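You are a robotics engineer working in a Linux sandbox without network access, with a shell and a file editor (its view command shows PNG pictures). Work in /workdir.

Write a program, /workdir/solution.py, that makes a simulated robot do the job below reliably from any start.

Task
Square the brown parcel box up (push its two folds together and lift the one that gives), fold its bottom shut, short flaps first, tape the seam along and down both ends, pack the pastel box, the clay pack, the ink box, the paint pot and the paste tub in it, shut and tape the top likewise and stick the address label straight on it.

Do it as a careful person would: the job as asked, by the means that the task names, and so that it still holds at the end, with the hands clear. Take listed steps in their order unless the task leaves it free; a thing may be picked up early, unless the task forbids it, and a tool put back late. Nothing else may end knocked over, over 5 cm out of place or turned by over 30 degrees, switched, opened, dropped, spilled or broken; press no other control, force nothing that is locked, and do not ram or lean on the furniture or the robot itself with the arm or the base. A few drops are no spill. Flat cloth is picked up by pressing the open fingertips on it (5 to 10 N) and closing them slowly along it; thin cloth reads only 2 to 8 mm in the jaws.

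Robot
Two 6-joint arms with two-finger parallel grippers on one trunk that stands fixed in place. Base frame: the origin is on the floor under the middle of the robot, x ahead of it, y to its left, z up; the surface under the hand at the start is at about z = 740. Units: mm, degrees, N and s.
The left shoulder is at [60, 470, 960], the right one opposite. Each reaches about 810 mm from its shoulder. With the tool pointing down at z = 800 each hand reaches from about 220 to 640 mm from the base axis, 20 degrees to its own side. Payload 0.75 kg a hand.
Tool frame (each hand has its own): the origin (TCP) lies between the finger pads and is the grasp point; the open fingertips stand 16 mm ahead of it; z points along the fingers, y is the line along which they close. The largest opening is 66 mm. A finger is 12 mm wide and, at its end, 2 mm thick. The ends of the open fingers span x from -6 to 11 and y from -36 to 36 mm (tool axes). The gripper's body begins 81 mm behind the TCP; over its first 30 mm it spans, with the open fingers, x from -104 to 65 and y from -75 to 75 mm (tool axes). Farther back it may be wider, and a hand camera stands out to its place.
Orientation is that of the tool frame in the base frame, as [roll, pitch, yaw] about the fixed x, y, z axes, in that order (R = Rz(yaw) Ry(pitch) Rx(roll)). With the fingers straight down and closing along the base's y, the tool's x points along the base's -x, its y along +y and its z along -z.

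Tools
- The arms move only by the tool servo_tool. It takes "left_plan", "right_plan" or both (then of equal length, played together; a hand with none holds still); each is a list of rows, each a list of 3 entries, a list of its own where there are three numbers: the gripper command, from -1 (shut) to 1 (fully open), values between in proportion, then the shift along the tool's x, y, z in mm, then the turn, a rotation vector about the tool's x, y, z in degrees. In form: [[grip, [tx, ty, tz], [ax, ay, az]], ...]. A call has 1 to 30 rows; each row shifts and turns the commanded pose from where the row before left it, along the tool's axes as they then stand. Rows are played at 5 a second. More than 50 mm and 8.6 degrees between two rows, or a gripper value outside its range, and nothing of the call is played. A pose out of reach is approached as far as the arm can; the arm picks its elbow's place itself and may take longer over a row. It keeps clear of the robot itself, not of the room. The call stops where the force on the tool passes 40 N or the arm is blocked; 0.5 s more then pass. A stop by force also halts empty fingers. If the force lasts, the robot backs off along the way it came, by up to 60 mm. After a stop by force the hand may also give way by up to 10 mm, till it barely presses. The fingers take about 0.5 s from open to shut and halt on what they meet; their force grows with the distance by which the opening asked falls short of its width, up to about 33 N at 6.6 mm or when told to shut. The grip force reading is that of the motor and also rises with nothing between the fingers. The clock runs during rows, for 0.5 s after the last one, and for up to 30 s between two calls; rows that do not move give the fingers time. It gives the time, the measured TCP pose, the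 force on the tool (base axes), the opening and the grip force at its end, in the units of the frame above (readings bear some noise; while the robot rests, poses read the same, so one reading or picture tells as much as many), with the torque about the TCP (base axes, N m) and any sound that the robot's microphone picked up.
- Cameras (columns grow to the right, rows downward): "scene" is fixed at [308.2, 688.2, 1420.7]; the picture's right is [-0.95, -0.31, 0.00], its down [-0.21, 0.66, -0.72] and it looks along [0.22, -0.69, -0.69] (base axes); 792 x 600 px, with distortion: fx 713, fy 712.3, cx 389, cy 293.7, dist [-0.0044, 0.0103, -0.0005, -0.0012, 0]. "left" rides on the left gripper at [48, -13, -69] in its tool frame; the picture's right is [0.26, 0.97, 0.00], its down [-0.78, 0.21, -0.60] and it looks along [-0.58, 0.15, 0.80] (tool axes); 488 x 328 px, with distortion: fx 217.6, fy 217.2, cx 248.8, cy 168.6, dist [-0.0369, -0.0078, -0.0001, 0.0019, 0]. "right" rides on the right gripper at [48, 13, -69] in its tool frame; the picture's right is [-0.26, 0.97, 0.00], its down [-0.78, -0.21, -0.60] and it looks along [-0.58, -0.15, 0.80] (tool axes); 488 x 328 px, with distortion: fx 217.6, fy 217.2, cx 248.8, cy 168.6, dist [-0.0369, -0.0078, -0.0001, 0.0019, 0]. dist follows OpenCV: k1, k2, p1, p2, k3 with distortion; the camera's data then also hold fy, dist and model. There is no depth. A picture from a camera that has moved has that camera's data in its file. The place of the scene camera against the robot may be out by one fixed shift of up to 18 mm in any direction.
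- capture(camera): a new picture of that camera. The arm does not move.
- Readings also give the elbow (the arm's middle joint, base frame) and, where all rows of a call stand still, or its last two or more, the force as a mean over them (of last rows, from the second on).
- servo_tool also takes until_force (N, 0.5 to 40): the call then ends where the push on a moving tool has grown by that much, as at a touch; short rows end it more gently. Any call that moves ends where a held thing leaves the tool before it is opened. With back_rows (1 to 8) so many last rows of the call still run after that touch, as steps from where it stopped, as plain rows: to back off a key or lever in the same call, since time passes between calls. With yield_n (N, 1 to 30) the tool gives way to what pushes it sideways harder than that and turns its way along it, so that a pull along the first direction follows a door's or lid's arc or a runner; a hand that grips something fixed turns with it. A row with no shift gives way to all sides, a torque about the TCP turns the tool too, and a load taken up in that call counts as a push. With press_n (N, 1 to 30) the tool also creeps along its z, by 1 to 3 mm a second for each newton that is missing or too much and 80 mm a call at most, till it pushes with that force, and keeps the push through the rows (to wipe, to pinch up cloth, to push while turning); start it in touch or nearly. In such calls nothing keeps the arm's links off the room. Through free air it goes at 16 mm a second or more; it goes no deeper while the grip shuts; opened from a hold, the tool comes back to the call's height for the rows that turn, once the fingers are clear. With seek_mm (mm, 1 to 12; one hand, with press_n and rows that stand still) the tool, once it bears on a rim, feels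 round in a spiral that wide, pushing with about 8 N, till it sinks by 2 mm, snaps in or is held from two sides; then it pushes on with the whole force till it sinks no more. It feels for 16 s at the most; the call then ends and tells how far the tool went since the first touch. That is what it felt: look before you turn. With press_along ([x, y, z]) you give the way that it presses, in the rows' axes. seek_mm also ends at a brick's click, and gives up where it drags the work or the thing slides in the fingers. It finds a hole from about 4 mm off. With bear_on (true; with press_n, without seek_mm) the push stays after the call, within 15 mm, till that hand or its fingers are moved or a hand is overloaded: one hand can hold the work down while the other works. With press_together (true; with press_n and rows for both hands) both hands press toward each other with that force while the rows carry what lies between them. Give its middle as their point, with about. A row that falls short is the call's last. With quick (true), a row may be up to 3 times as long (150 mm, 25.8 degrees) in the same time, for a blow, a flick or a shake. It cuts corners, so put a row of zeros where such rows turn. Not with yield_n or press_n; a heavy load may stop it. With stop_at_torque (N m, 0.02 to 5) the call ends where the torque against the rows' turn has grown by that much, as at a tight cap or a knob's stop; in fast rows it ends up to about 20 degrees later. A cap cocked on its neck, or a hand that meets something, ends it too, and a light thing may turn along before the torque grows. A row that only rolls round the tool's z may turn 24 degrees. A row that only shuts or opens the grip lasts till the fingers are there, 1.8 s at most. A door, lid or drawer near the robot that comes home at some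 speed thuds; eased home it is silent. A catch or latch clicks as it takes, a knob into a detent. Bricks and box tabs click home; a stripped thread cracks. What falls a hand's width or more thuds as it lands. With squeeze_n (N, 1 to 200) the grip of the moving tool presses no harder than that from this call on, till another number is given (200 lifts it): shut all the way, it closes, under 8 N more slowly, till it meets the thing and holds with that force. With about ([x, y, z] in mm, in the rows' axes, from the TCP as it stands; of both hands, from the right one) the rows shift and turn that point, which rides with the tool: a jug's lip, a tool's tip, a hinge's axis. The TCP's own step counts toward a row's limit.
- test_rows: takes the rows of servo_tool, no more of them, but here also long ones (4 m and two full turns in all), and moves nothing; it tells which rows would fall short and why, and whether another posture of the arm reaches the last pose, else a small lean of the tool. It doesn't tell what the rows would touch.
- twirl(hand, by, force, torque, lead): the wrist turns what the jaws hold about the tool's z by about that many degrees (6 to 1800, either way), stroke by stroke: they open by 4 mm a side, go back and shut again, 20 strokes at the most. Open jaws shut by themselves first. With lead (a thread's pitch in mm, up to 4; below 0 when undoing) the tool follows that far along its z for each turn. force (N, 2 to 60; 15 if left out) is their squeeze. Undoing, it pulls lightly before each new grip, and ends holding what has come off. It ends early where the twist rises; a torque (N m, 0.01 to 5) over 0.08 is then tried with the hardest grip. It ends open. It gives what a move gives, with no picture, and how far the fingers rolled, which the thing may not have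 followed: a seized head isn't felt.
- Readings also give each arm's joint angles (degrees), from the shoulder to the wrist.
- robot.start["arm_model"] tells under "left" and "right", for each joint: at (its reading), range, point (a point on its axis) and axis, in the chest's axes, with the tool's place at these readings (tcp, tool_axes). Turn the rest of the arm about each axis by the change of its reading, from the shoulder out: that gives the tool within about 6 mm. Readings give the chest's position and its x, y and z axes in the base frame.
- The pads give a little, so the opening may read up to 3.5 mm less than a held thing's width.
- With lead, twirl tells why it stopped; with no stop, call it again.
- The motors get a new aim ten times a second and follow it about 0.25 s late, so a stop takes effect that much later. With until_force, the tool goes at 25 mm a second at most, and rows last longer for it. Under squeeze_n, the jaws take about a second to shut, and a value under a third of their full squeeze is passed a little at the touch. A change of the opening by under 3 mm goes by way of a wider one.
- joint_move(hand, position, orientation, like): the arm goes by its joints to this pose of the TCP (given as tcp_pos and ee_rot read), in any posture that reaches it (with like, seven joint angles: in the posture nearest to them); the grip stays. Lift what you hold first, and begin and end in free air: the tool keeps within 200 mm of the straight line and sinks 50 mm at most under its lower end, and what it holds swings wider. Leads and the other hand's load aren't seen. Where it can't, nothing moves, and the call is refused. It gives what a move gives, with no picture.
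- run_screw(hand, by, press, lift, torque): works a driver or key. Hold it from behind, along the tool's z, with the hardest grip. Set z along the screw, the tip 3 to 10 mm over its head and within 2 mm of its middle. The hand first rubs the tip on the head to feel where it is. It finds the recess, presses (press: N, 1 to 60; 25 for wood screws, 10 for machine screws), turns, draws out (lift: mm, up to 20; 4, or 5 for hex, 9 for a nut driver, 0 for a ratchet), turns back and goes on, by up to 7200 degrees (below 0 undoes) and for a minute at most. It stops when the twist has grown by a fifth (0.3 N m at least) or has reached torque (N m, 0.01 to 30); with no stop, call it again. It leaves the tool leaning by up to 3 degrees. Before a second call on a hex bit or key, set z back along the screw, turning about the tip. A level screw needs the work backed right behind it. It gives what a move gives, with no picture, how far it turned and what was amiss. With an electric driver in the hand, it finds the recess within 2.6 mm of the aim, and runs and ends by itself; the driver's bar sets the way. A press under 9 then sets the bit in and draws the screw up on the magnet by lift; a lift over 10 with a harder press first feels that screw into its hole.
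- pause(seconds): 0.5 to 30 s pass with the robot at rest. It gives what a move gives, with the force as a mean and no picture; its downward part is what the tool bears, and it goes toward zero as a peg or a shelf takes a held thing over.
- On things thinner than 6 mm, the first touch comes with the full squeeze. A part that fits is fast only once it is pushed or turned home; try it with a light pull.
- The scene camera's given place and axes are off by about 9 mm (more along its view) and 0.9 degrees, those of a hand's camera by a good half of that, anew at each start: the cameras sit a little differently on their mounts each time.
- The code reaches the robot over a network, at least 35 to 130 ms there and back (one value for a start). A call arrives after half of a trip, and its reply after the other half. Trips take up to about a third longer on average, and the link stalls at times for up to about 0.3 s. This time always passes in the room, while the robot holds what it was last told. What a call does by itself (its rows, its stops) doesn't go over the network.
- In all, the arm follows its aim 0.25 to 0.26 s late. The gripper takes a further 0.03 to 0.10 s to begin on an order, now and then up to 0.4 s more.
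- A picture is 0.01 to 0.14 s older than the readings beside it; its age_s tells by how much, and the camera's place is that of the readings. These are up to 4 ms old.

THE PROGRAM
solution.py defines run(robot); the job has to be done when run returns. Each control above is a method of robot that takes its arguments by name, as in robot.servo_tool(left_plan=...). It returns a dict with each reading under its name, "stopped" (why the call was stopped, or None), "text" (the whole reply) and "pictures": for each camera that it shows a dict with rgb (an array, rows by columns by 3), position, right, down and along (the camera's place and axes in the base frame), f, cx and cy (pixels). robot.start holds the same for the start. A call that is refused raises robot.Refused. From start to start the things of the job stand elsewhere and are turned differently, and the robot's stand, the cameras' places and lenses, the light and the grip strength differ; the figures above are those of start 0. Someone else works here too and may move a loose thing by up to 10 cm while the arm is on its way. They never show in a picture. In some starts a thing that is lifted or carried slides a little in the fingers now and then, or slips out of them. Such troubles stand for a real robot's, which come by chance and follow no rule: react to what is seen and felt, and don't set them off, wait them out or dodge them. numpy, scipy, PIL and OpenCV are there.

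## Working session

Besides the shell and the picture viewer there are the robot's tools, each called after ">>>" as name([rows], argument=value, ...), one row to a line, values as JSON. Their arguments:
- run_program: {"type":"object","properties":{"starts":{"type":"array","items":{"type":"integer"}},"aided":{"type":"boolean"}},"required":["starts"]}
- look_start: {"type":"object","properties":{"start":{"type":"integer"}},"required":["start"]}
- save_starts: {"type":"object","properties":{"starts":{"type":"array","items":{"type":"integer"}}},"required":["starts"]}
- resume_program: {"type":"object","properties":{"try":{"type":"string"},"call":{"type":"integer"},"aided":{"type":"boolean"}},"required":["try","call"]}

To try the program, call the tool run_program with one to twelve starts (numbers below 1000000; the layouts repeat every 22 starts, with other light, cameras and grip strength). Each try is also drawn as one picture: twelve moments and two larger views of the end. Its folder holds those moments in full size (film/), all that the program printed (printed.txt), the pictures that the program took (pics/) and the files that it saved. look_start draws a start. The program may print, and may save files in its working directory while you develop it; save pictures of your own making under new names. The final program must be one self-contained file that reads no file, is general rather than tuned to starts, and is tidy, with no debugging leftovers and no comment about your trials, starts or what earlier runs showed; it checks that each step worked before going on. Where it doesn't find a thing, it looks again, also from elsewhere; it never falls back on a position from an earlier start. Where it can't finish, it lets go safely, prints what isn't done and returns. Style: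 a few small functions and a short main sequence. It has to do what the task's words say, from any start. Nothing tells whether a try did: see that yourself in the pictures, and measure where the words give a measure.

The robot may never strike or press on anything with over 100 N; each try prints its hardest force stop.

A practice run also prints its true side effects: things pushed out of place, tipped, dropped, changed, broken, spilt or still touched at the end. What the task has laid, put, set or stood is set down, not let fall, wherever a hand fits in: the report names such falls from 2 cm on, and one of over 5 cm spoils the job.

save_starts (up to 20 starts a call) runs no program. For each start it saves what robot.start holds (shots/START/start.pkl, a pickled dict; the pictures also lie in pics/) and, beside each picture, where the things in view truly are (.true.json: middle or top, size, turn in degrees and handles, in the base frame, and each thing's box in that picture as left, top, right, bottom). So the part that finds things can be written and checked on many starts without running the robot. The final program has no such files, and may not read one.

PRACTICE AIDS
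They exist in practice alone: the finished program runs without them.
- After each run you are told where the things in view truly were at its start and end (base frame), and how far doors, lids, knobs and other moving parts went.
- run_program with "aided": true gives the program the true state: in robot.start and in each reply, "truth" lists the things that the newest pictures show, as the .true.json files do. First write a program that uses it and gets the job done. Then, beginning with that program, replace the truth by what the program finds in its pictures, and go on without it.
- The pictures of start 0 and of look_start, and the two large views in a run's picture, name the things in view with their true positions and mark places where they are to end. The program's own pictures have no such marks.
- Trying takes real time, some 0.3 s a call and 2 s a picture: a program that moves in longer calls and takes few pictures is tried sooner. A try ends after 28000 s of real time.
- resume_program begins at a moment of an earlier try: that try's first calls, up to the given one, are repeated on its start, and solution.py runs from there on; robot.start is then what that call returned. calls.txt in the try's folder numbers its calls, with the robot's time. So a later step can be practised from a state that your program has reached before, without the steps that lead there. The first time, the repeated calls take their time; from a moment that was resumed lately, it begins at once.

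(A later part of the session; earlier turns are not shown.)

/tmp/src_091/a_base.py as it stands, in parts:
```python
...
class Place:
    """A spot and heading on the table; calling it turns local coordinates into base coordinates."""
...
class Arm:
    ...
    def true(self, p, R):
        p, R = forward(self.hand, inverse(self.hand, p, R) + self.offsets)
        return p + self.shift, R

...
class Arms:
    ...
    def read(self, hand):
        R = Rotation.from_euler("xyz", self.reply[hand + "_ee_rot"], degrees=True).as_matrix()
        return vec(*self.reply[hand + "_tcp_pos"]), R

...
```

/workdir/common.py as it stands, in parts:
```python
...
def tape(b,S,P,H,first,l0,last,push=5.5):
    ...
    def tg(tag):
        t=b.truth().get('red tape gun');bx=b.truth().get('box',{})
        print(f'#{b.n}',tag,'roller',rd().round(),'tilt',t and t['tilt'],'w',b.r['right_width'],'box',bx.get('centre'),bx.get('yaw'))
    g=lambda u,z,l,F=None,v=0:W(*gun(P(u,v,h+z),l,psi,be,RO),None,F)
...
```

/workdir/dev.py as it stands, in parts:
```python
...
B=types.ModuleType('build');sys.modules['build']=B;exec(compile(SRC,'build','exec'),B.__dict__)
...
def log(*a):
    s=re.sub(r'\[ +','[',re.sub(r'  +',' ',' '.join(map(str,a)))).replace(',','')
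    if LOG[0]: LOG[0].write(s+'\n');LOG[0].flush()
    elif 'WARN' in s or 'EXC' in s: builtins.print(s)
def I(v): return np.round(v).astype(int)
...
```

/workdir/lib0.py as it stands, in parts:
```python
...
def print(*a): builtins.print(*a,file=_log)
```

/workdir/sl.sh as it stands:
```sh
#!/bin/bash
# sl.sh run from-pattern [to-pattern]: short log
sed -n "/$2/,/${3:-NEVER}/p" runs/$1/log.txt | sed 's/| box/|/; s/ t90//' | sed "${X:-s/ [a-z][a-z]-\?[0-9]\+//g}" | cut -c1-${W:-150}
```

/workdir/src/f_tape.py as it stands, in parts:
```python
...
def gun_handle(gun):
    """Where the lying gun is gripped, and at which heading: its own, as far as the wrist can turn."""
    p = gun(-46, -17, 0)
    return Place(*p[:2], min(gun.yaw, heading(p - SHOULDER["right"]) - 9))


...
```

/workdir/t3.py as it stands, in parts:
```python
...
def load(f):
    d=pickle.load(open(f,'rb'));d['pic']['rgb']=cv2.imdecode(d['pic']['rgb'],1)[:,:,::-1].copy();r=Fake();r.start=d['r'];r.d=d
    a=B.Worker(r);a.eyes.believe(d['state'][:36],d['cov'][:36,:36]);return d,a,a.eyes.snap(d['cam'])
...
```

View /workdir/v/a.png

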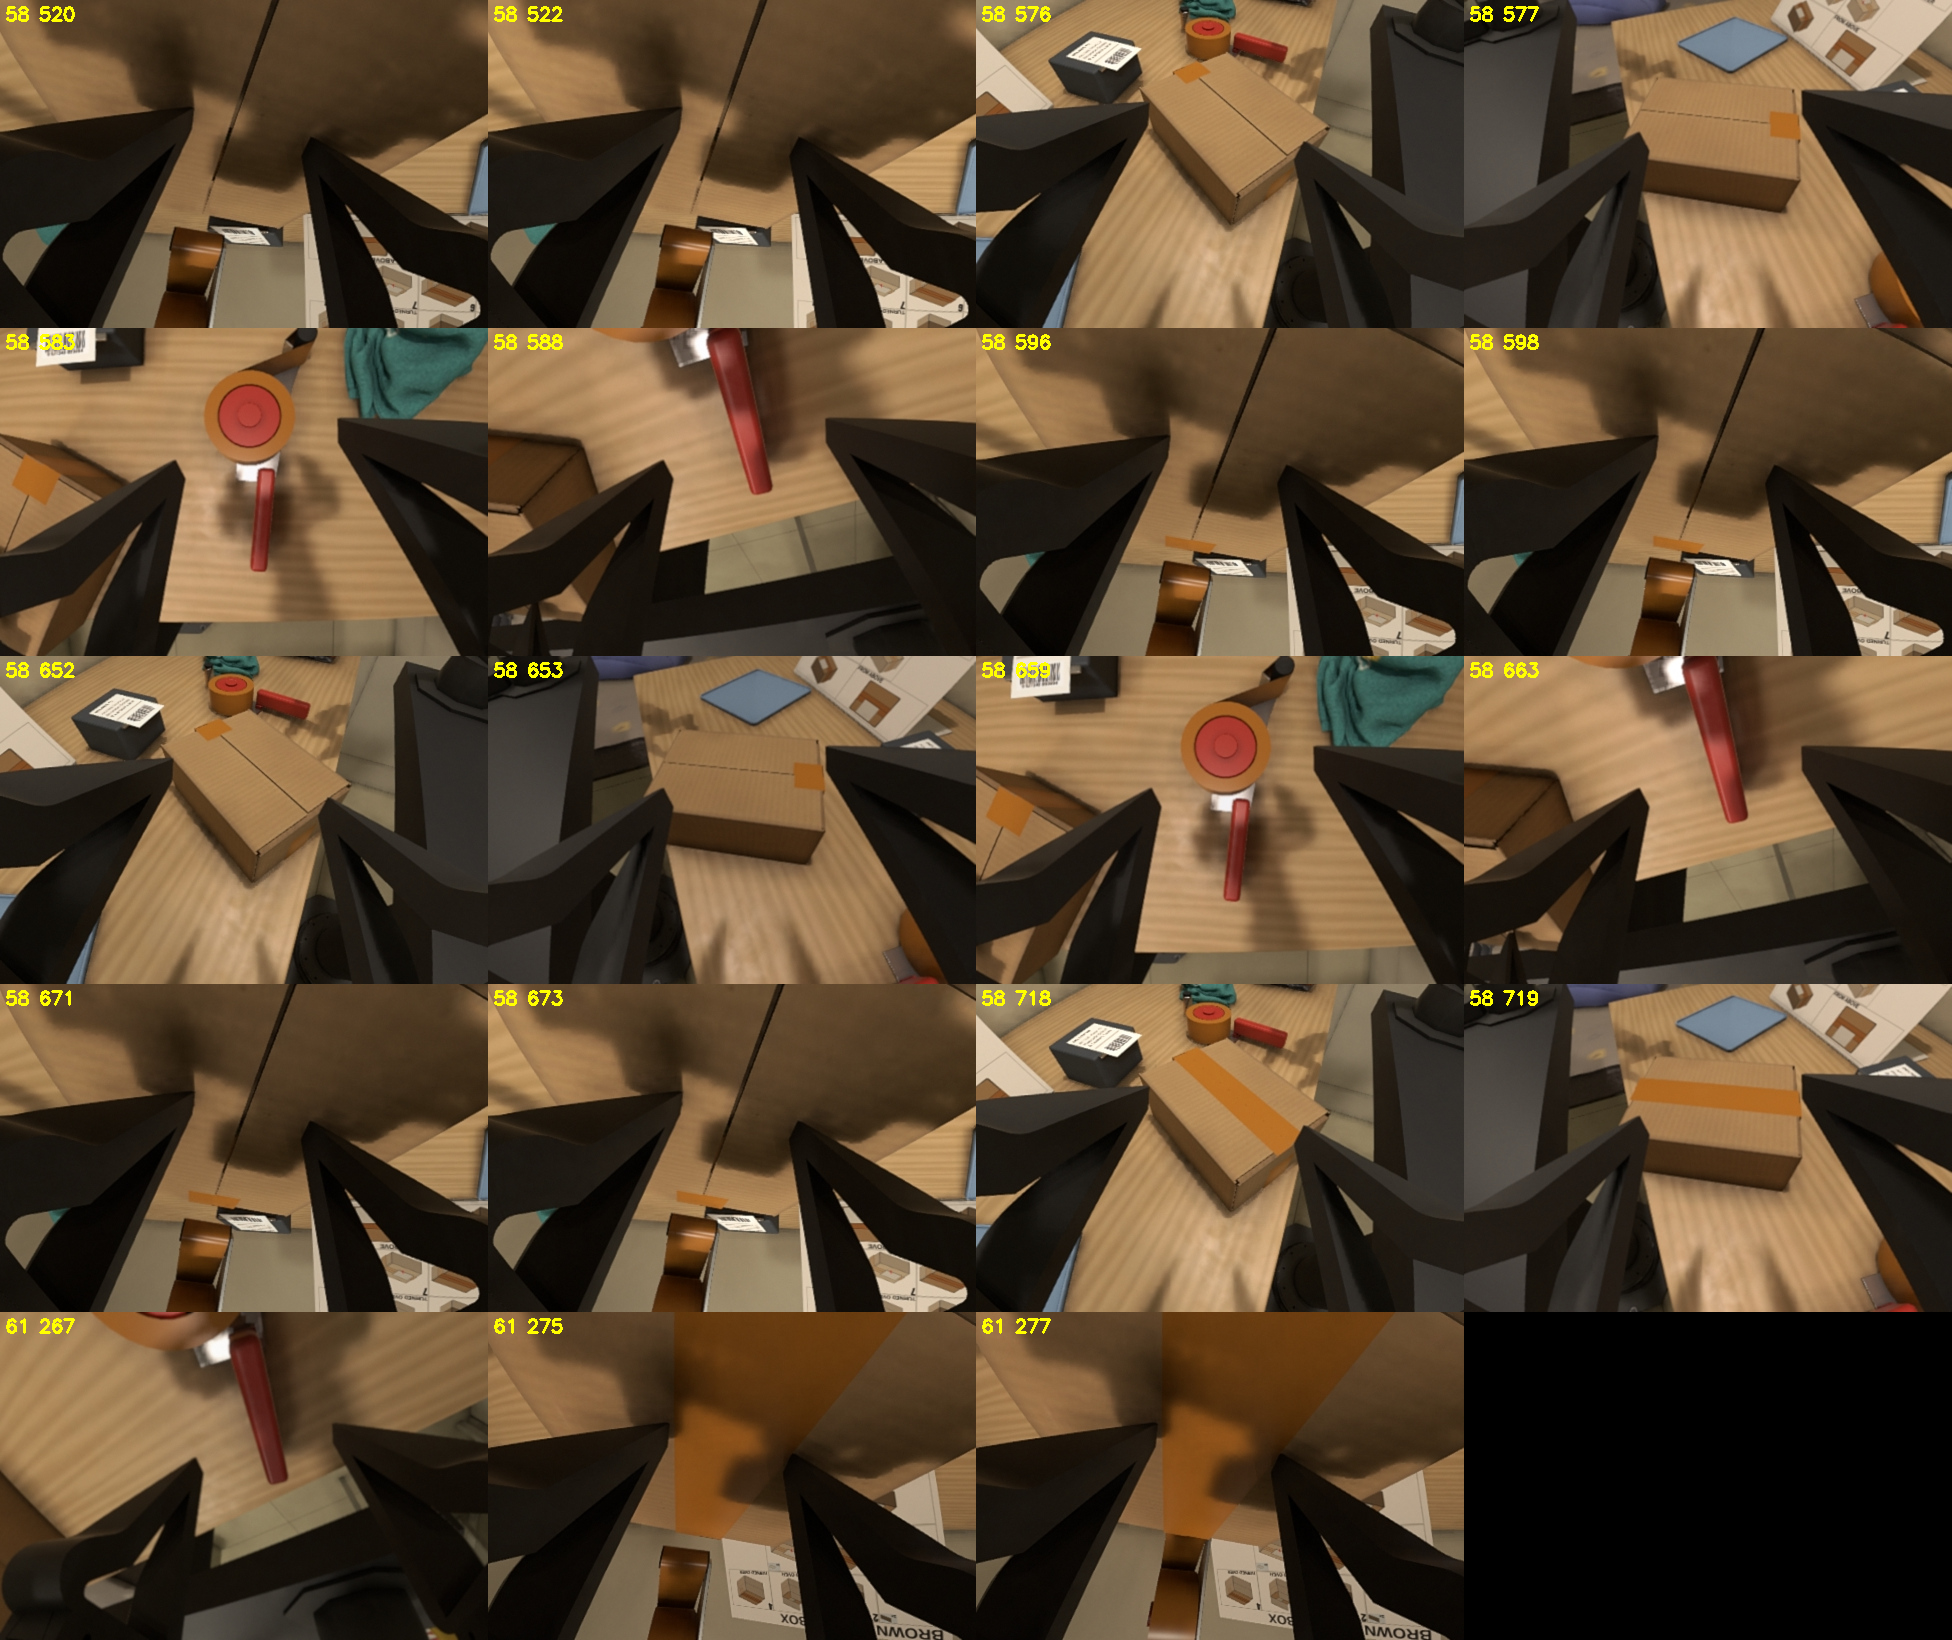

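```bash
cd /workdir; cat > t15.py <<'E'
import sys,re
for d in sys.argv[1:]:
    L=open(f'{d}/log.txt').read()
    for m in re.finditer(r'run_tape:3 t.*?(return_gun:3|EXC)',L,re.S):
        top='top' if '== tape_top' in L[:m.start()] else 'bot';o=[];prev='';V=[]
        for l in m[0].split('\n'):
            g=re.search(r'#\d+ (\w+):(\d+) .* w(\d+) RO\[\S+ (\S+) .* gun\[\S+ (\S+) \S+\] foot\S+ t(\d+)',l)
            if not g: continue
            n=g[1][:2]
            if n=='al': continue
            o.append((' '+n if n!=prev else '')+f'{int(g[6])-(90 if n!="re" else 0):+d}');prev=n
            if n=='on': V.append(f'{g[4]}/{g[5]}')
        s=re.findall(r'orange.*x\[(\S+)',m[0])
        print(d[5:8],d[-2:],top,s[-1:],''.join(o),*V[::3])
E
python3 t15.py runs/092_start* | sort -k3,3 -s; for n in 47 48 52 53 54 58 61 62 64; do python3 - <<E
from t3 import *
f=glob.glob('runs/092_start$n/ov/*orange.jpg')[0].replace('_orange.jpg','.pkl');r=pickle.load(open(f,'rb'))['r'];print($n,r['right_finger_force'],r['right_width'],end='; ')
E
done
```

```text
092 47 bot ['53.7']  ru+4+0 up-1-1-1+1+1+1+1+1+1+0+0 on+0+0+0+0+0+0+0+0 do+4+4+4+3+4+5+4+4+4 cu+4+4+4+3+2 re+43 -3/-2 3/5 1/4
092 48 bot ['48.3']  ru-1+0 up+0+0+0+1+1+1+1+1+1+0+0 on-1-1-1-1+0+0-1+0 do+2+2+2+2+3+3+3+3+3 cu+3+3+2+1+0 re+33 -3/1 2/6 2/6
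092 52 bot ['46.1']  ru-2+0 up+1+1+1+1+2+1+2+1+1+0+0 on-1-1-1-1-1-1-1-1 do+1+1+1+1+2+3+3+3+3 cu+2+1+1-3+0 re+31 -2/-2 2/3 2/5
092 53 bot ['50.4']  ru+1+0 up+0+0+0+1+1+1+1+1+1+0+0 on-1-1-1+0+0+0+0+0 do+3+3+4+4+4+5+5+4+4 cu+4+4+4+4+2+0 re+35 -3/7 3/11 2/8
092 54 bot ['48.4']  ru+0+0 up+1+1+1+1+2+1+1+2+2+0+0 on+0+0+0+0+0+0+0+0 do+3+3+4+4+5+5+5+4+4 cu+4+4+4+4+2+1 re+34 -1/-3 2/3 1/3
092 58 bot ['50.3']  ru+0-1 up+0-1-1+0+1+0-1-2-3-2-3 on-3-4-4-4-4-4-5-4 do+1+1+1+2+2+3+4+5+6 cu+3+1-1+0-3 re+32 -1/-8 2/-6 3/-6
092 61 bot ['47.7']  ru-1+0 up+0+0+0+1+1+1+1+1+1+0-1 on-2-2-2-2-2-2-1-1 do+0+0+0+0+0+3+4+5+5 cu+0-2-4-1-2 re+33 -4/1 5/11 2/9
092 61 bot ['43.6']  ru-3-3 up+0-2 la-2+0+3+7
092 62 bot ['50.4']  ru+2+0 up+0+0+0+1+2+1+2+2+2+0+0 on-1-1-1+0+0+0+0+0 do+2+2+3+2+3+3+3+3+3 cu+3+3+3+4+2+0 re+36 -3/5 2/10 2/10
092 64 bot ['47.2']  ru-2+0 up+0+0+0+1+1+1+0+0+0+0+0 on-1-1-1-1-1-1-1-1 do+3+3+3+3+4+4+4+4+4 cu+4+3+2-1+0 re+32 -1/-3 2/1 2/2
092 47 top ['47.6']  ru-1+0 up+1+0+1+1+1+1+1+1+0+0-1 on-2-2-1-2-1-1-1-2 do+0+1+3+3+3+4+4+4+5 cu+4+3+2-2-1 re+32 -3/-8 1/-4 4/-1
092 48 top ['45.9']  ru-2+1 up+2+1+1+2+2+2+2+1+1+1+1 on+0+0+0+0+0+0+0+0 do+1+1+1+0+0+1+2+2+2 cu+2+1+1-2+1 re+31 -3/-1 2/2 0/-1
092 52 top ['46.4']  ru-2+0 up+0+0+0+0+0+0+0+0+0+0+0 on-1-1-1-1-1-1-1-1 do+0+0+0+0+1+1+1+1+1 cu+1+1+1-1+0 re+31 -2/-2 1/1 -2/0
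092 53 top ['48.6']  ru+0+0 up+1+1+1+1+2+1+1+1+1+0+0 on-1-1+0+0+0+0-1+0 do+3+3+3+3+3+4+4+3+4 cu+3+4+3+2+0 re+34 -3/4 2/8 -2/2
092 54 top ['47.9']  ru+0+1 up+1+1+1+1+1+1+1+1+1+0+0 on-1-1-1-1-1-1-1-1 do+2+2+2+2+2+3+3+3+3 cu+3+2+2-1+0 re+33 0/-3 2/2 3/4
092 58 top ['48.7']  ru+0+0 up+0+0+0+1+0-1-2-2-2-1-2 on-4-4-5-5-5-6-5-6 do-1-1+0+0+0+2+3+4+4 cu+0-3-5-8-10-12-1-2 re+31 -2/-8 1/-8 0/-10
092 58 top ['49.1']  ru+0+0 up+0+0+0+1+1+0-1-2-2-1-3 on-4-4-5-5-5-5-5-6 do-2-1+0-1+0+2+3+3+3 cu-2-5-7-9-11-13-2-2 re+31 0/-7 0/-8 1/-9
092 58 top ['49.1']  ru+0+0 up+0+0+0+1+0+0-1-1-1-2-2 on-3-3-3-3-3-3-3-4 do-1+0+0+0+0+3+4+4+4 cu-1-3-6-2-2 re+32 -1/-6 2/-5 1/-7
092 62 top ['49.2']  ru+1+0 up+1+1+1+1+1+1+1+1+1+0+0 on-1-2-1-1-1-1-1-1 do+1+1+1+1+2+2+2+1+1 cu+2+2+2+1+0 re+35 -2/4 3/9 2/8
092 64 top ['47.3']  ru-1+0 up+1+1+1+1+1+1+2+1+1+0+0 on-1-1-1-1-1-1-1-1 do+2+2+3+3+3+4+4+3+3 cu+3+2+2-1-1 re+33 -1/-2 0/0 -1/-1
47 27.5 21.4; 48 27.8 22.0; 52 32.3 21.7; 53 31.9 22.0; 54 32.7 21.7; 58 23.8 21.9; 61 24.3 22.0; 62 32.7 21.7; 64 31.4 21.6; 
```

```bash
cd /workdir; X='s/zz//' W=200 ./sl.sh 092_start57 '== make_room' | awk '!/TEXT/ || !s++' | egrep -v 'look:' | head -64; grep -h PRINT runs/092_start{47,58,61}/log.txt | cut -c1-160; python3 - <<'E'
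from t3 import *
import json
for n in range(22):
    T={t['name']:t for f in glob.glob(f'shots/{n}/pics/*.true.json') for t in (lambda j:j if isinstance(j,list) else j.get('things',j.get('truth')))(json.load(open(f)))}
    g=T.get('red tape gun');b=T.get('brown parcel box')
    if g: P=B.Place(*g['centre'][:2],g['yaw']);print(n,I(P.pose),round(B.gun_handle(P).yaw-P.yaw),I([*b['centre'][:2],b['yaw']+90]),end=' | ')
E
```

```text
== make_room #20 real 73
#21 slide_flat:5 t42 l:[406 49 881] e[-1 0 -2] F[-1 1 1] w0 r:[440 -213 887] e[0 2 3] F[-3 -2 -1] w0 |[465 -25 742] y-90 t0
#22 slide_flat:5 t43 l:[400 55 869] e[-2 0 -1] F[-2 3 1] w0 r:[445 -223 873] e[1 2 3] F[-4 -2 -1] w0 |[465 -25 742] y-90 t0
#23 slide_flat:6 t45 l:[406 52 761] e[4 -2 4] F[0 1 1] w0 r:[444 -223 766] e[0 2 3] F[2 0 2] w0 |[465 -25 742] y-90 t0
#24 slide_flat:7 t45 l:[406 52 759] e[5 -3 5] F[0 0 2] w0 r:[443 -223 763] e[-1 2 3] F[0 0 1] w0 |[465 -25 742] y-90 t0
#25 slide_flat:7 t46 l:[406 52 756] e[5 -3 5] F[1 -1 2] w0 r:[443 -222 760] e[0 2 3] F[0 0 2] w0 |[465 -25 742] y-90 t0
#26 slide_flat:7 t47 l:[406 52 753] e[5 -3 5] F[0 -1 2] w0 r:[443 -222 758] e[0 3 4] F[0 1 1] w0 |[465 -25 742] y-90 t0
#27 slide_flat:7 t48 l:[406 52 751] e[5 -3 6] F[1 -1 3] w0 r:[443 -222 754] e[0 3 3] F[1 0 2] w0 |[465 -25 742] y-90 t0
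#28 slide_flat:7 t48 l:[407 52 750] e[5 -3 8] F[-4 4 9] w0 r:[443 -222 754] e[0 3 6] F[-1 -2 8] w0 |[465 -25 742] y-90 t0
#29 slide_flat:7 t49 r:[444 -222 754] e[0 3 9] F[-4 -4 14] w0 |[465 -25 742] y-90 t0
#30 slide_flat:10 t51 l:[405 76 751] e[-3 -4 2] F[3 -6 1] w0 r:[441 -206 753] e[3 -5 2] F[-3 -4 8] w0 |[466 -9 742] y-91 t0
#31 slide_flat:12 t52 l:[407 77 751] e[-3 -5 2] F[2 -5 1] w0 r:[440 -205 753] e[4 -7 2] F[-2 -5 8] w0 |[467 -9 742] y-92 t0
#32 slide_flat:12 t53 l:[406 79 750] e[-4 -5 2] F[3 -7 2] w0 r:[440 -204 754] e[6 -8 2] F[-4 -6 9] w0 |[467 -7 742] y-92 t0
#33 slide_flat:13 t54 l:[407 81 777] e[1 2 2] F[1 0 -4] w0 r:[442 -201 781] e[2 3 2] F[-1 0 -4] w0 |[467 -7 742] y-92 t0
#34 slide_flat:14 t55 l:[409 81 874] e[1 1 4] F[0 0 -3] w0 r:[442 -200 872] e[4 1 2] F[1 1 -2] w0 |[467 -7 742] y-92 t0
 fit FLAT_BOX #38 left ok q0.49 n85 s20 x[464.9 -6.9 -0.8] err[-2.1 0.1 1.2] 0.3s
 fit FLAT_BOX #39 right ok q0.54 n85 s25 x[464.6 -5.8 -1.2] err[-2.4 1.2 0.8] 0.1s
== open_up #39 real 134
#40 crack_open:4 t72 l:[461 101 890] e[-1 -2 0] F[-5 3 0] w0 r:[452 -261 895] e[0 0 -1] F[-5 -1 0] w0 |[467 -7 742] y-92 t0
#41 crack_open:4 t74 l:[459 120 872] e[0 -4 2] F[-5 4 0] w0 r:[451 -289 873] e[0 1 1] F[-4 -1 0] w0 |[467 -7 742] y-92 t0
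#42 crack_open:5 t76 l:[461 118 762] e[2 -3 2] F[1 -1 2] w0 r:[449 -289 765] e[-2 1 2] F[1 -1 1] w0 |[467 -7 742] y-92 t0
#43 crack_open:6 t77 l:[460 122 759] e[0 1 -1] F[6 -4 -3] w0 r:[451 -287 761] e[0 3 -1] F[-3 -1 2] w0 |[467 -7 742] y-92 t0
#44 crack_open:6 t78 r:[450 -291 761] e[-1 -1 -1] F[4 1 -4] w0 |[467 -7 742] y-92 t0
#45 crack_open:7 t80 l:[459 122 741] e[0 1 9] F[-13 12 22] w0 r:[448 -291 743] e[-3 -1 5] F[-19 -8 28] w0 |[467 -7 742] y-92 t0
#46 crack_open:9 t80 r:[448 -291 745] e[-2 -1 -3] F[1 1 -3] w0 |[467 -7 742] y-92 t0
#47 crack_open:10 t82 r:[454 -278 744] e[3 -3 -2] F[-3 -1 3] w0 |[468 -3 742] y-92 t0
#48 crack_open:11 t83 r:[451 -276 744] e[0 -1 -1] F[4 -1 -3] w0 |[468 -2 743] y-92 t0
#49 crack_open:14 t84 r:[449 -274 746] e[-2 1 0] F[3 -12 -3] w0 l:[471 121 742] e[11 0 10] F[-2 14 19] w0 |[470 -1 743] y-93 t1
#50 crack_open:14 t85 r:[451 -273 758] e[0 1 1] F[3 -19 -3] w0 l:[473 121 742] e[13 1 10] F[4 16 20] w0 |[472 0 747] y-93 t3
#51 crack_open:14 t86 r:[453 -272 771] e[2 -1 0] F[-1 -18 -2] w0 l:[473 121 742] e[14 1 10] F[4 15 21] w0 |[473 0 750] y-93 t4
#52 crack_open:14 t88 r:[457 -271 793] e[5 -4 3] F[0 -11 -2] w0 l:[473 121 742] e[14 1 10] F[-3 13 17] w0 |[474 1 757] y-92 t8
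#53 crack_open:14 r:[459 -267 816] e[7 -10 1] F[1 -8 -2] w0 l:[473 121 742] e[13 1 10] F[3 3 14] w0 |[474 2 763] y-92 t11
#54 crack_open:14 t91 r:[465 -259 845] e[12 -21 2] F[1 -11 -1] w0 l:[472 123 742] e[13 2 10] F[4 0 14] w0 |[476 5 772] y-91 t16
#55 crack_open:14 t93 r:[474 -250 870] e[20 -36 4] F[0 -15 2] w0 l:[473 124 742] e[13 3 10] F[3 3 16] w0 |[478 8 779] y-89 t20
#56 crack_open:14 t95 r:[485 -242 885] e[31 -52 4] F[-3 -21 7] w0 l:[473 126 742] e[13 5 10] F[-1 6 18] w0 |[482 12 783] y-87 t22
#57 crack_open:15 t97 r:[450 -288 862] e[0 2 0] F[4 1 -2] w0 l:[473 127 742] e[13 6 10] F[0 5 14] w0 |[471 3 742] y-93 t0
#58 crack_open:16 t99 l:[458 144 888] e[-2 0 -2] F[0 0 -2] w0 r:[452 -291 943] e[2 -1 1] F[1 1 -2] w0 |[471 3 742] y-93 t0
 fit LYING_BOX #62 left ok q0.50 n123 s30 x[467.3 4.2 -2.5 1.8] err[-3.7 1.2 0.5 -0.2] 0.1s
 fit LYING_BOX #63 right ok q0.52 n126 s34 x[467.1 5.7 -2.9 2. ] err[-3.9 2.7 0.1 -0. ] 0.1s
#64 crack_open:4 t116 l:[467 113 902] e[1 -1 2] F[-4 4 0] w0 r:[450 -251 905] e[0 2 1] F[-2 -1 0] w0 |[471 3 742] y-93 t0
#65 crack_open:4 t119 l:[466 132 871] e[0 -3 1] F[-6 3 0] w0 r:[446 -278 872] e[1 0 0] F[-4 0 0] w0 |[471 3 742] y-93 t0
#66 crack_open:5 t120 l:[467 132 762] e[2 -1 2] F[1 0 1] w0 r:[444 -279 764] e[-1 -1 1] F[2 0 2] w0 |[471 3 742] y-93 t0
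#67 crack_open:6 t122 l:[464 134 757] e[-1 1 -3] F[7 -4 -3] w0 r:[447 -277 762] e[2 1 0] F[-4 -1 1] w0 |[471 3 742] y-93 t0
#68 crack_open:6 t122 l:[464 134 761] e[-1 1 1] F[0 1 -5] w0 r:[443 -277 762] e[-2 1 0] F[4 0 -3] w0 |[471 3 742] y-93 t0
#69 crack_open:7 t124 l:[466 132 741] e[1 -1 9] F[-12 10 16] w0 r:[441 -278 744] e[-4 0 5] F[-16 -7 25] w0 |[471 3 742] y-93 t0
#70 crack_open:9 t125 r:[440 -278 746] e[-4 0 -2] F[2 0 -4] w0 |[471 3 742] y-93 t0
#71 crack_open:10 t127 r:[446 -266 746] e[1 -3 0] F[-4 -3 2] w0 |[472 9 742] y-94 t0
#72 crack_open:11 t128 r:[445 -265 745] e[-1 -1 -1] F[3 -1 -3] w0 |[472 9 743] y-94 t0
#73 crack_open:11 t129 r:[448 -264 747] e[2 -1 1] F[-1 -4 -3] w0 |[473 10 743] y-93 t1
#74 crack_open:14 t130 r:[450 -264 749] e[4 -1 3] F[0 -14 -2] w0 l:[472 131 742] e[6 -1 10] F[-6 15 16] w0 |[474 10 744] y-93 t1
#75 crack_open:14 t132 r:[452 -264 762] e[6 -2 4] F[1 -21 -1] w0 l:[472 131 742] e[7 -1 10] F[-6 24 22] w0 |[475 10 748] y-93 t3
#76 crack_open:14 t133 r:[453 -263 775] e[7 -3 4] F[0 -18 -2] w0 l:[472 131 742] e[7 -1 10] F[-11 22 20] w0 |[475 10 751] y-93 t5
#77 crack_open:14 t134 r:[453 -261 793] e[7 -6 3] F[0 -12 -2] w0 l:[472 131 742] e[7 -1 10] F[-6 12 18] w0 |[475 10 757] y-93 t8
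#78 crack_open:14 t136 r:[456 -257 818] e[9 -13 2] F[0 -12 -1] w0 l:[472 131 742] e[7 -1 10] F[-8 10 15] w0 |[476 12 764] y-92 t12
#79 crack_open:14 t138 r:[463 -251 845] e[15 -25 1] F[0 -12 0] w0 l:[472 132 742] e[7 -1 10] F[-6 7 14] w0 |[478 13 772] y-91 t16
#80 crack_open:14 t139 r:[475 -243 870] e[25 -41 3] F[0 -17 4] w0 l:[473 132 742] e[7 -1 10] F[-3 5 13] w0 |[482 16 779] y-89 t20
 TEXT [('left_joint angles' [35.7 46.7 0.0 77.6 13.1 48.2 115.1]) ('right_joint angles' [20.2 22.2 0.0 94.8 24.9 53.7 -67.7])]
#81 crack_open:14 t141 r:[484 -239 880] e[0 0 0] F[3 1 0] w0 l:[473 132 742] e[0 0 0] F[-1 2 3] w0 |[484 17 782] y-88 t22
 PRINT Letting go to look again: stopped in row 5 (right hand): the arm was blocked (hand on something outside); the commanded pose is now the measured one.
#82 release:1 t142 r:[486 -243 881] e[2 -3 0] F[6 2 -2] w20 |[482 16 781] y-89 t21
#83 release:2 t143 r:[485 -252 912] e[3 -1 4] F[3 2 -1] w20 |[482 8 742] y-89 t0
#84 let_go:7 t145 r:[483 -252 1012] e[2 -1 2] F[1 1 -2] w20 |[482 8 742] y-89 t0
#85 release:1 t146 l:[474 131 745] e[2 0 3] F[2 0 -4] w20 |[482 8 742] y-89 t0
#86 release:2 t147 l:[472 137 775] e[0 0 3] F[3 -3 -3] w20 |[482 8 742] y-89 t0
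 PRINT Letting go to look again: the paint pot is no longer where it was.
 PRINT Letting go to look again: stopped in row 4 (left hand): the held thing left the tool; the commanded pose is now the measured one.
 PRINT Letting go to look again: stopped in row 3 (left hand): the force on the tool passed its limit at 40 N (the readings are from after the stop); the comman
 PRINT Letting go to look again: the ink box is no longer where it was.
 PRINT Letting go to look again: the tape did not sound like one piece.
 PRINT Letting go to look again: the tape did not sound like one piece.
 PRINT Letting go to look again: stopped in row 7 (right hand): the force on the tool passed its limit at 43 N (the readings are from after the stop); the comma
 PRINT Letting go to look again: stopped in row 7 (right hand): the force on the tool passed its limit at 42 N (the readings are from after the stop); the comma
 PRINT Letting go to look again: stopped in row 7 (right hand): the force on the tool passed its limit at 50 N (the readings are from after the stop); the comma
 PRINT Letting go to look again: stopped in row 3 (right hand): the force on the tool passed its limit at 40 N (the readings are from after the stop); the comma
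```

View /workdir/runs/092_start57/film.png

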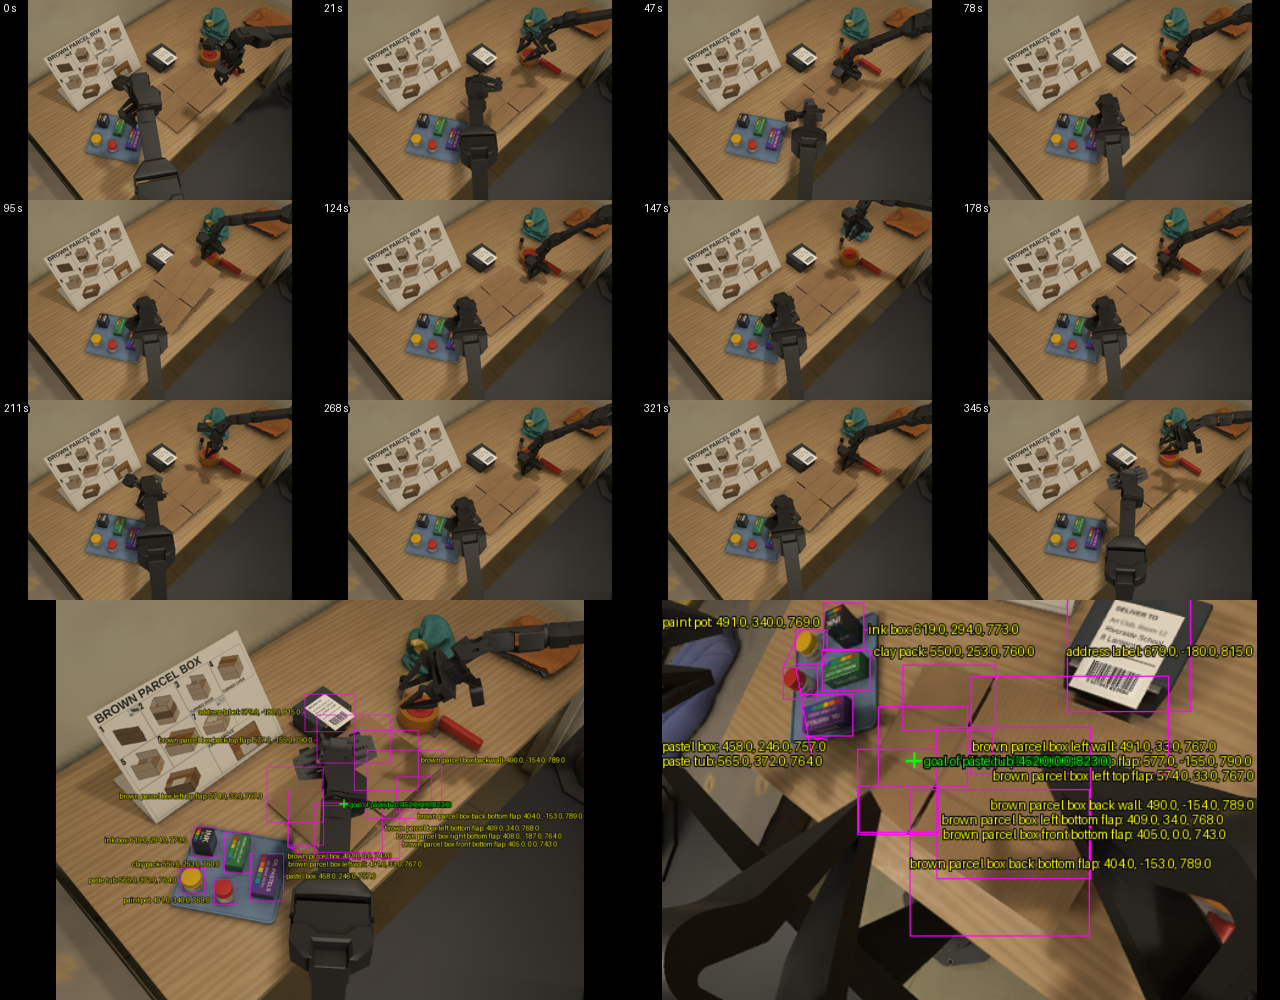

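```bash
cd /workdir; cat > t16.py <<'E'
import sys,re
for d in sys.argv[1:]:
    L=open(f'{d}/log.txt').read()
    for m in re.finditer(r'crack_open:7 t.*?(crack_open:15|PRINT)',L,re.S):
        o=[]
        for l in m[0].split('\n'):
            g=re.search(r'crack_open:14 .*r:\[\S+ \S+ (\d+)\] e\[\S+ (\S+) \S+ F\[\S+ (\S+) .* l:.*e\[\S+ (\S+) \S+ F\[\S+ (\S+) .* t(\d+)(.*)',l)
            if g: w=re.search(r'[lr]w(\S+)',g[7]);o.append(f'{int(g[1])-740:3d} e{g[2]},{g[4]} F{g[3][1:]} t{g[6]} {w[1] if w else "-"}')
        print(d[5:8],d[-2:],' |'.join(o[:6]))
E
python3 t16.py runs/092_start* runs/091_start{44,46,49,56,59}; X='s/zz//' W=200 ./sl.sh 092_start57 'bend_over' | awk '!/TEXT/ || !s++' | egrep -v 'look:' | head -14; grep -B8 -m1 PRINT runs/092_start58/log.txt | cut -c1-200; ls shots | head -30 | xargs; ls shots/14 shots/14/pics | xargs
```

```text
092 45   6 e4,-2 F8 t0 - | 18 e4,-3 F14 t0 6 | 34 e4,-3 F13 t0 12 | 52 e4,-3 F7 t0 19 | 77 e-1,-3 F5 t3 21 |104 e-6,-3 F4 t3 32
092 47   8 e2,-5 F10 t0 - | 18 e2,-5 F14 t0 6 | 33 e2,-5 F13 t0 11 | 51 e1,-5 F7 t0 17 | 76 e-2,-5 F5 t2 24 |104 e-4,-5 F4 t1 36
092 48   9 e2,-1 F12 t0 - | 21 e2,-1 F17 t0 7 | 38 e3,-1 F13 t0 13 | 54 e2,-1 F8 t0 19 | 77 e-2,-1 F5 t1 24 |104 e-5,-2 F4 t2 35
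092 51   8 e1,1 F13 t0 - | 22 e3,2 F18 t0 7 | 35 e2,2 F14 t0 12 | 52 e2,2 F9 t0 18 | 77 e-1,2 F4 t1 26 |105 e-2,2 F3 t1 38
092 52   9 e-1,-1 F17 t1 3 | 21 e-1,-1 F23 t1 8 | 36 e-1,-1 F19 t1 13 | 55 e-1,-1 F12 t1 20 | 82 e-1,-1 F8 t1 30 |108 e-2,-1 F5 t1 42
092 53   7 e2,-5 F11 t0 - | 18 e2,-5 F15 t0 6 | 33 e2,-5 F13 t0 11 | 52 e2,-5 F8 t0 18 | 76 e-3,-5 F5 t2 22 |104 e-5,-4 F4 t2 35
092 54   7 e2,-4 F10 t0 - | 19 e3,-3 F15 t0 6 | 33 e3,-3 F13 t0 11 | 52 e3,-3 F8 t0 18 | 76 e-3,-3 F6 t3 20 |103 e-6,-3 F4 t3 32
092 57   6 e1,0 F12 t1 - | 18 e1,1 F19 t3 - | 31 e-1,1 F18 t4 - | 53 e-4,1 F11 t8 - | 76 e-10,1 F8 t11 - |105 e-21,2 F11 t16 -
092 57   9 e-1,-1 F14 t1 - | 22 e-2,-1 F21 t3 - | 35 e-3,-1 F18 t5 - | 53 e-6,-1 F12 t8 - | 78 e-13,-1 F12 t12 - |105 e-25,-1 F12 t16 -
092 57   5 e-6,-4 F19 t0 - | 21 e-6,-4 F24 t0 7 | 22 e0,0 F t1 5
092 57  10 e-4,-2 F16 t1 - | 21 e0,0 F2 t2 4
092 57   8 e-2,0 F14 t1 - | 21 e-3,0 F21 t3 - | 36 e-4,0 F19 t5 - | 56 e-6,0 F12 t8 - | 79 e-13,0 F10 t12 - |105 e-25,0 F12 t16 -
092 57   7 e-2,0 F13 t1 - | 18 e-3,0 F20 t1 7 | 37 e-3,0 F16 t1 14 | 56 e-2,0 F10 t1 21 | 81 e-2,0 F6 t1 30 |106 e-4,0 F4 t1 42
092 58  13 e26,-7 F t1 - | 24 e39,-19 F t0 - | 40 e39,-19 F t0 - | 56 e25,-20 F t0 - | 80 e13,-20 F t0 - |107 e7,-19 F1 t0 -
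092 58  12 e0,0 F t1 -
092 58  12 e24,-10 F t1 - | 24 e38,-25 F1 t0 - | 39 e37,-34 F t0 - | 58 e24,-35 F t0 - | 81 e11,-33 F t0 - |107 e5,-31 F t0 -
092 58   4 e0,-4 F12 t1 - | 17 e0,-4 F18 t3 - | 31 e-1,-4 F15 t5 - | 48 e-4,-4 F11 t7 - | 74 e-11,-4 F9 t11 - |101 e-21,-3 F9 t16 -
092 58   7 e0,-3 F11 t0 - | 17 e0,-3 F17 t0 6 | 34 e0,-3 F14 t0 12 | 50 e-1,-3 F9 t0 18 | 75 e-2,-4 F4 t0 28 |102 e-4,-4 F4 t0 39
092 61 
092 61 
092 61 
092 61 
092 62   5 e4,-3 F12 t0 - | 16 e4,-3 F17 t0 6 | 33 e4,-3 F12 t0 12 | 51 e3,-3 F7 t1 17 | 74 e-4,-3 F6 t4 17 |101 e-5,-2 F4 t2 34
092 64   9 e3,-4 F8 t0 - | 21 e2,-4 F16 t0 6 | 37 e2,-3 F13 t0 12 | 54 e2,-3 F7 t0 18 | 78 e-2,-3 F5 t1 24 |105 e-4,-4 F4 t1 36
091 44   7 e1,3 F13 t0 - | 20 e1,3 F20 t0 6 | 34 e1,3 F16 t0 12 | 56 e2,3 F10 t0 20 | 78 e1,3 F6 t0 28 |105 e-1,3 F4 t0 39
091 46   9 e2,-1 F12 t0 - | 20 e2,0 F16 t0 6 | 35 e2,0 F14 t0 12 | 54 e2,0 F9 t0 18 | 78 e-1,0 F5 t1 24 |104 e-4,0 F3 t1 36
091 49 
091 56 
091 59 
#48 crack_open:6 t95 l:[453 148 758] e[-1 0 -2] F[0 0 1] w0 r:[459 -263 761] e[-1 1 -2] F[-1 1 1] w0 | box[466 13 742] y-90 t0
#49 crack_open:6 t96 l:[454 146 761] e[0 -1 1] F[-1 1 -3] w0 r:[462 -264 763] e[1 0 0] F[-1 0 -3] w0 | box[466 13 742] y-90 t0
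#50 crack_open:7 t98 l:[456 146 740] e[2 -1 8] F[-12 10 18] w0 r:[464 -252 748] e[3 12 9] F[-7 1 14] w0 | box[465 14 743] y-90 t1
#51 crack_open:9 t99 r:[464 -263 752] e[3 1 0] F[4 1 -3] w0 | box[465 14 742] y-90 t0
#52 crack_open:10 t100 r:[463 -249 750] e[2 0 0] F[-3 -1 2] w0 | box[465 14 742] y-90 t0
#53 crack_open:11 t102 r:[461 -248 750] e[1 1 0] F[5 1 -3] w0 | box[466 15 743] y-90 t0
 TEXT [('left_joint angles' [35.9 44.6 0.0 82.3 13.6 47.6 121.8]) ('right_joint angles' [18.5 33.9 0.0 104.6 40.0 36.8 -98.1])]
#54 crack_open:14 t103 r:[458 -240 752] e[0 0 0] F[-1 0 0] w0 l:[458 141 741] e[0 0 0] F[2 -2 0] w0 | box[466 12 743] y-90 t1
 PRINT Letting go to look again: stopped in row 3 (left hand): the force on the tool passed its limit at 40 N (the readings are from after the stop); the commanded pose is now the measured one.
0 1 10 11 12 13 14 15 16 17 18 19 2 20 21 22 23 24 25 26 27 28 29 3 30 31 32 33 34 35
shots/14: pics start.pkl shots/14/pics: 000_left.json 000_left.png 000_left.true.json 000_right.json 000_right.png 000_right.true.json 000_scene.json 000_scene.png 000_scene.true.json
```

```bash
cd /workdir; X='s/zz//' W=170 ./sl.sh 092_start58 '== open_up' '== stand' | egrep 'fit|crack_open:(5|7|9)|bend_over' | head -34; grep -B3 '== open_up' runs/092_start58/log.txt | cut -c1-150;  echo; X='s/zz//' W=170 ./sl.sh 092_start57 '#86 ' | egrep -B2 'TEXT|EXC' | grep -v TEXT | head -24; egrep 'fit.*BOX' runs/092_start61/log.txt | head -18 | cut -c1-120; python3 - <<'E'
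from t3 import *
import json
j=json.load(open('shots/14/pics/000_scene.true.json'));print(str(j)[:300])
E
```

```text
#23 crack_open:5 t48 l:[454 160 762] e[2 1 2] F[0 1 2] w0 r:[460 -250 765] e[1 2 3] F[1 0 2] w0 |[465 25 742] y-90 t0
#26 crack_open:7 t52 l:[453 160 741] e[1 1 9] F[-10 9 20] w0 r:[464 -243 746] e[4 8 7] F[-2 2 10] w0 |[465 25 742] y-90 t0
#27 crack_open:9 t53 r:[464 -250 751] e[4 2 1] F[4 1 -3] w0 |[465 25 742] y-90 t0
 fit LYING_BOX #43 left ok q0.57 n122 s39 x[462.8 20.2 1.1 2.3] err[-3.2 7.2 1.1 0.3] 0.1s
 fit LYING_BOX #44 right ok q0.55 n114 s34 x[464.1 20.7 0.9 3. ] err[-1.9 7.7 0.9 1. ] 0.1s
#47 crack_open:5 t94 l:[455 148 762] e[1 0 2] F[0 -1 2] w0 r:[460 -262 764] e[-1 2 2] F[2 0 1] w0 |[466 13 742] y-90 t0
#50 crack_open:7 t98 l:[456 146 740] e[2 -1 8] F[-12 10 18] w0 r:[464 -252 748] e[3 12 9] F[-7 1 14] w0 |[465 14 743] y-90 t1
#51 crack_open:9 t99 r:[464 -263 752] e[3 1 0] F[4 1 -3] w0 |[465 14 742] y-90 t0
 fit LYING_BOX #64 left ok q0.55 n119 s35 x[463. 19.8 1.2 3.3] err[-2. 7.8 1.2 1.3] 0.1s
 fit LYING_BOX #65 right ok q0.58 n115 s37 x[463.3 21.4 0.8 3.2] err[-1.7 9.4 0.8 1.2] 0.1s
#68 crack_open:5 t135 l:[453 149 761] e[0 1 1] F[1 0 1] w0 r:[460 -264 763] e[1 -1 1] F[0 0 2] w0 |[465 12 742] y-90 t0
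#71 crack_open:7 t139 l:[457 146 740] e[3 -2 8] F[-6 6 11] w0 r:[461 -254 748] e[1 9 9] F[-8 -2 16] w0 |[465 13 742] y-90 t0
#72 crack_open:9 t140 r:[461 -262 753] e[2 1 1] F[4 2 -3] w0 |[465 13 742] y-90 t0
 fit LYING_BOX #88 left ok q0.58 n131 s43 x[459.3 -4.6 3.9 1.6] err[-1.7 8.4 0.9 -0.4] 0.2s
 fit LYING_BOX #89 right ok q0.53 n121 s34 x[459.3 -4.1 3.8 2.4] err[-1.7 8.9 0.8 0.4] 0.1s
#92 crack_open:5 t181 l:[444 123 763] e[1 1 3] F[0 0 2] w0 r:[472 -282 769] e[1 6 6] F[0 1 0] w0 |[461 -13 742] y-87 t0
#95 crack_open:7 t185 l:[445 120 740] e[2 -2 8] F[-10 10 15] w0 r:[470 -294 741] e[0 -6 2] F[-11 -4 17] w0 |[461 -13 742] y-87 t0
#96 crack_open:9 t186 r:[470 -295 742] e[0 -6 -3] F[5 1 -3] w0 |[461 -13 742] y-87 t0
 fit LYING_BOX #112 left ok q0.56 n121 s38 x[459.1 -1.5 3.8 2.7] err[-2.9 7.5 0.8 0.7] 0.1s
 fit LYING_BOX #113 right ok q0.57 n114 s36 x[459.1 -0.2 3.3 2.9] err[-2.9 8.8 0.3 0.9] 0.1s
#116 crack_open:5 t227 l:[444 126 763] e[1 0 3] F[0 -2 1] w0 r:[470 -286 765] e[2 -1 3] F[1 0 1] w0 |[462 -9 742] y-87 t0
#118 crack_open:7 t230 l:[447 125 740] e[3 -1 8] F[-8 8 16] w0 r:[466 -285 741] e[-2 0 2] F[-7 -4 12] w0 |[462 -9 742] y-87 t0
#119 crack_open:9 t231 r:[465 -285 742] e[-2 0 -3] F[2 0 -4] w0 |[462 -9 742] y-87 t0
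 fit LYING_BOX #136 left ok q0.60 n114 s40 x[459.4 1.2 3.4 13.7] err[-2.6 8.2 1.4 -0.2] 0.1s
 fit LYING_BOX #137 right ok q0.56 n110 s33 x[459.3 2. 3.1 14.3] err[-2.7 9. 1.1 0.4] 0.1s
#138 bend_over:9 t269 l:[322 -33 926] e[-2 0 -1] F[-1 1 0] w0 r:[468 -283 906] e[0 2 3] F[-4 -2 0] w0 |[462 -7 742] y-88 t0 lw14
#139 bend_over:9 t270 l:[313 -38 922] e[-2 0 -1] F[-1 6 0] w0 r:[468 -293 900] e[1 0 2] F[-4 -1 0] w0 |[462 -7 742] y-88 t0 lw14
#140 bend_over:10 t272 l:[317 -59 761] e[2 3 -1] F[-1 5 1] w0 r:[467 -285 757] e[1 1 -1] F[-2 0 1] w0 |[462 -7 742] y-88 t0 lw14
#141 bend_over:11 t273 l:[315 -63 761] e[0 0 -1] F[-2 6 2] w0 |[462 -7 742] y-88 t0 lw14
#142 bend_over:11 t274 r:[468 -286 757] e[2 0 0] F[5 0 -2] w0 |[462 -7 742] y-88 t0 lw14
#143 bend_over:12 t277 l:[352 -72 749] e[-2 -7 10] F[-3 4 14] w0 |[464 -8 742] y-88 t0 lw13
#144 bend_over:13 t278 r:[465 -269 759] e[-1 6 3] F[-3 -4 3] w0 |[463 -7 742] y-87 t0 lw13
#145 bend_over:14 t284 r:[456 -65 872] e[1 0 0] F[-5 -4 0] w0 |[462 -5 742] y-87 t0 lw112
#146 bend_over:14 t286 r:[455 -38 858] e[1 1 -1] F[-5 -5 0] w0 |[462 -5 742] y-87 t0 lw124
 fit FLAT_BOX #14 left ok q0.48 n95 s22 x[462.1 32.3 1.1] err[-2.9 7.3 1.1] 0.1s
 fit FLAT_BOX #15 right ok q0.52 n88 s23 x[462.1 32.8 1.1] err[-2.9 7.8 1.1] 0.1s
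== make_room #20 real 80
== open_up #20 real 80

#103 crack_open:14 t181 r:[473 -267 745] e[-1 -6 -1] F[-1 -19 2] w0 l:[474 131 742] e[7 -4 10] F[-9 18 22] w0 |[483 9 742] y-90 t0
#104 crack_open:14 t182 r:[477 -266 761] e[2 -6 4] F[2 -24 -1] w0 l:[474 131 742] e[7 -4 10] F[-10 25 27] w0 |[484 9 742] y-90 t0 lw7
--
#126 crack_open:11 t224 r:[471 -267 747] e[2 -3 1] F[-1 -5 -4] w0 |[479 9 745] y-90 t1
#127 crack_open:14 t225 r:[474 -267 750] e[5 -4 3] F[1 -16 -2] w0 l:[471 131 741] e[6 -2 9] F[-7 18 25] w0 |[480 9 745] y-90 t1
--
#155 crack_open:14 t275 r:[491 -252 845] e[15 -25 1] F[1 -12 1] w0 l:[475 132 741] e[9 0 9] F[2 3 14] w0 |[488 13 772] y-87 t16
#156 crack_open:14 t277 r:[500 -243 872] e[25 -39 5] F[1 -16 3] w0 l:[475 132 741] e[9 1 9] F[0 4 14] w0 |[490 16 779] y-86 t20
--
 fit LYING_BOX #192 left ok q0.54 n113 s33 x[486.2 0.3 0.3 15.9] err[-4.8 0.3 0.3 0. ] 0.1s
 fit LYING_BOX #193 right ok q0.54 n107 s31 x[486.5 0.7 0.1 16.2] err[-4.5 0.7 0.1 0.3] 0.1s
EXC Trouble('the box falls flat again') ['open_up:1034']
 fit FLAT_BOX #19 left ok q0.56 n84 s25 x[419.9 -75.4 -15.8] err[-1.1 -0.4 2.2] 0.3s
 fit FLAT_BOX #20 right ok q0.47 n83 s18 x[419.9 -73.5 -17.5] err[-1.1 1.5 0.5] 0.1s
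 fit FLAT_BOX #10 left ok q0.57 n88 s28 x[419.8 -73.5 -17.4] err[-1.2 1.5 0.6] 0.1s
 fit FLAT_BOX #11 right ok q0.50 n91 s22 x[419.2 -73.1 -17.7] err[-1.8 1.9 0.3] 0.1s
 fit FLAT_BOX #14 left ok q0.54 n92 s27 x[419.6 -73.1 -17.7] err[-1.4 1.9 0.3] 0.1s
 fit FLAT_BOX #15 right ok q0.52 n93 s25 x[420.1 -73.3 -17.7] err[-0.9 1.7 0.3] 0.1s
 fit FLAT_BOX #37 left ok q0.54 n81 s24 x[462.4 -28.7 -13.8] err[41.4 46.3 4.2] 0.3s
 fit FLAT_BOX #38 right ok q0.49 n84 s20 x[463.2 -27.8 -14. ] err[42.2 47.2 4. ] 0.1s
 fit LYING_BOX #54 left ok q0.50 n174 s43 x[462.8 -28.6 -13.7 0.5] err[41.8 46.4 4.3 -1.5] 0.1s
 fit LYING_BOX #55 right ok q0.50 n141 s34 x[462.6 -26.1 -14.1 0.9] err[41.6 48.9 3.9 -1.1] 0.1s
 fit LYING_BOX #71 left ok q0.56 n137 s42 x[462.7 -27.6 -13.5 0.9] err[41.7 47.4 4.5 -1.1] 0.1s
 fit LYING_BOX #72 right ok q0.51 n131 s33 x[462.3 -26.2 -14. 1.4] err[41.3 48.8 4. -0.6] 0.1s
 fit LYING_BOX #88 left ok q0.51 n174 s45 x[461.8 -27.4 -13.7 0.6] err[40.8 47.6 4.3 -1.4] 0.1s
 fit LYING_BOX #89 right ok q0.49 n144 s35 x[461.8 -25.8 -14.1 0.9] err[40.8 49.2 3.9 -1.1] 0.1s
 fit LYING_BOX #112 left ok q0.60 n106 s37 x[468.3 -22.8 -14.5 13.4] err[47.3 52.2 3.5 -0.5] 0.1s
 fit LYING_BOX #113 right ok q0.53 n111 s31 x[468.5 -21.7 -14.8 13.7] err[47.5 53.3 3.2 -0.2] 0.1s
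 fit LYING_BOX #126 left ok q0.64 n129 s50 x[477.5 -18.5 -12.1 56.2] err[-2.5 2.5 -0.1 1.3] 0.1s
 fit LYING_BOX #127 right ok q0.60 n92 s31 x[477.8 -20.1 -12. 56.1] err[-2.2 0.9 0. 1.2] 0.1s
{'time_s': 0.0, 'things': [{'name': 'brown parcel box', 'centre': [465.0, 25.0, 742.0], 'size': [220.0, 91.0, 4.0], 'yaw': -90.0, 'tilt': 0, 'foot_top_z': [740.0, 743.0], 'box': [373, 306, 457, 378]}, {'name': 'pastel box', 'centre': [519.0, 267.0, 757.0], 'size': [100.0, 52.0, 22.0], 'yaw': 114.0, 
```

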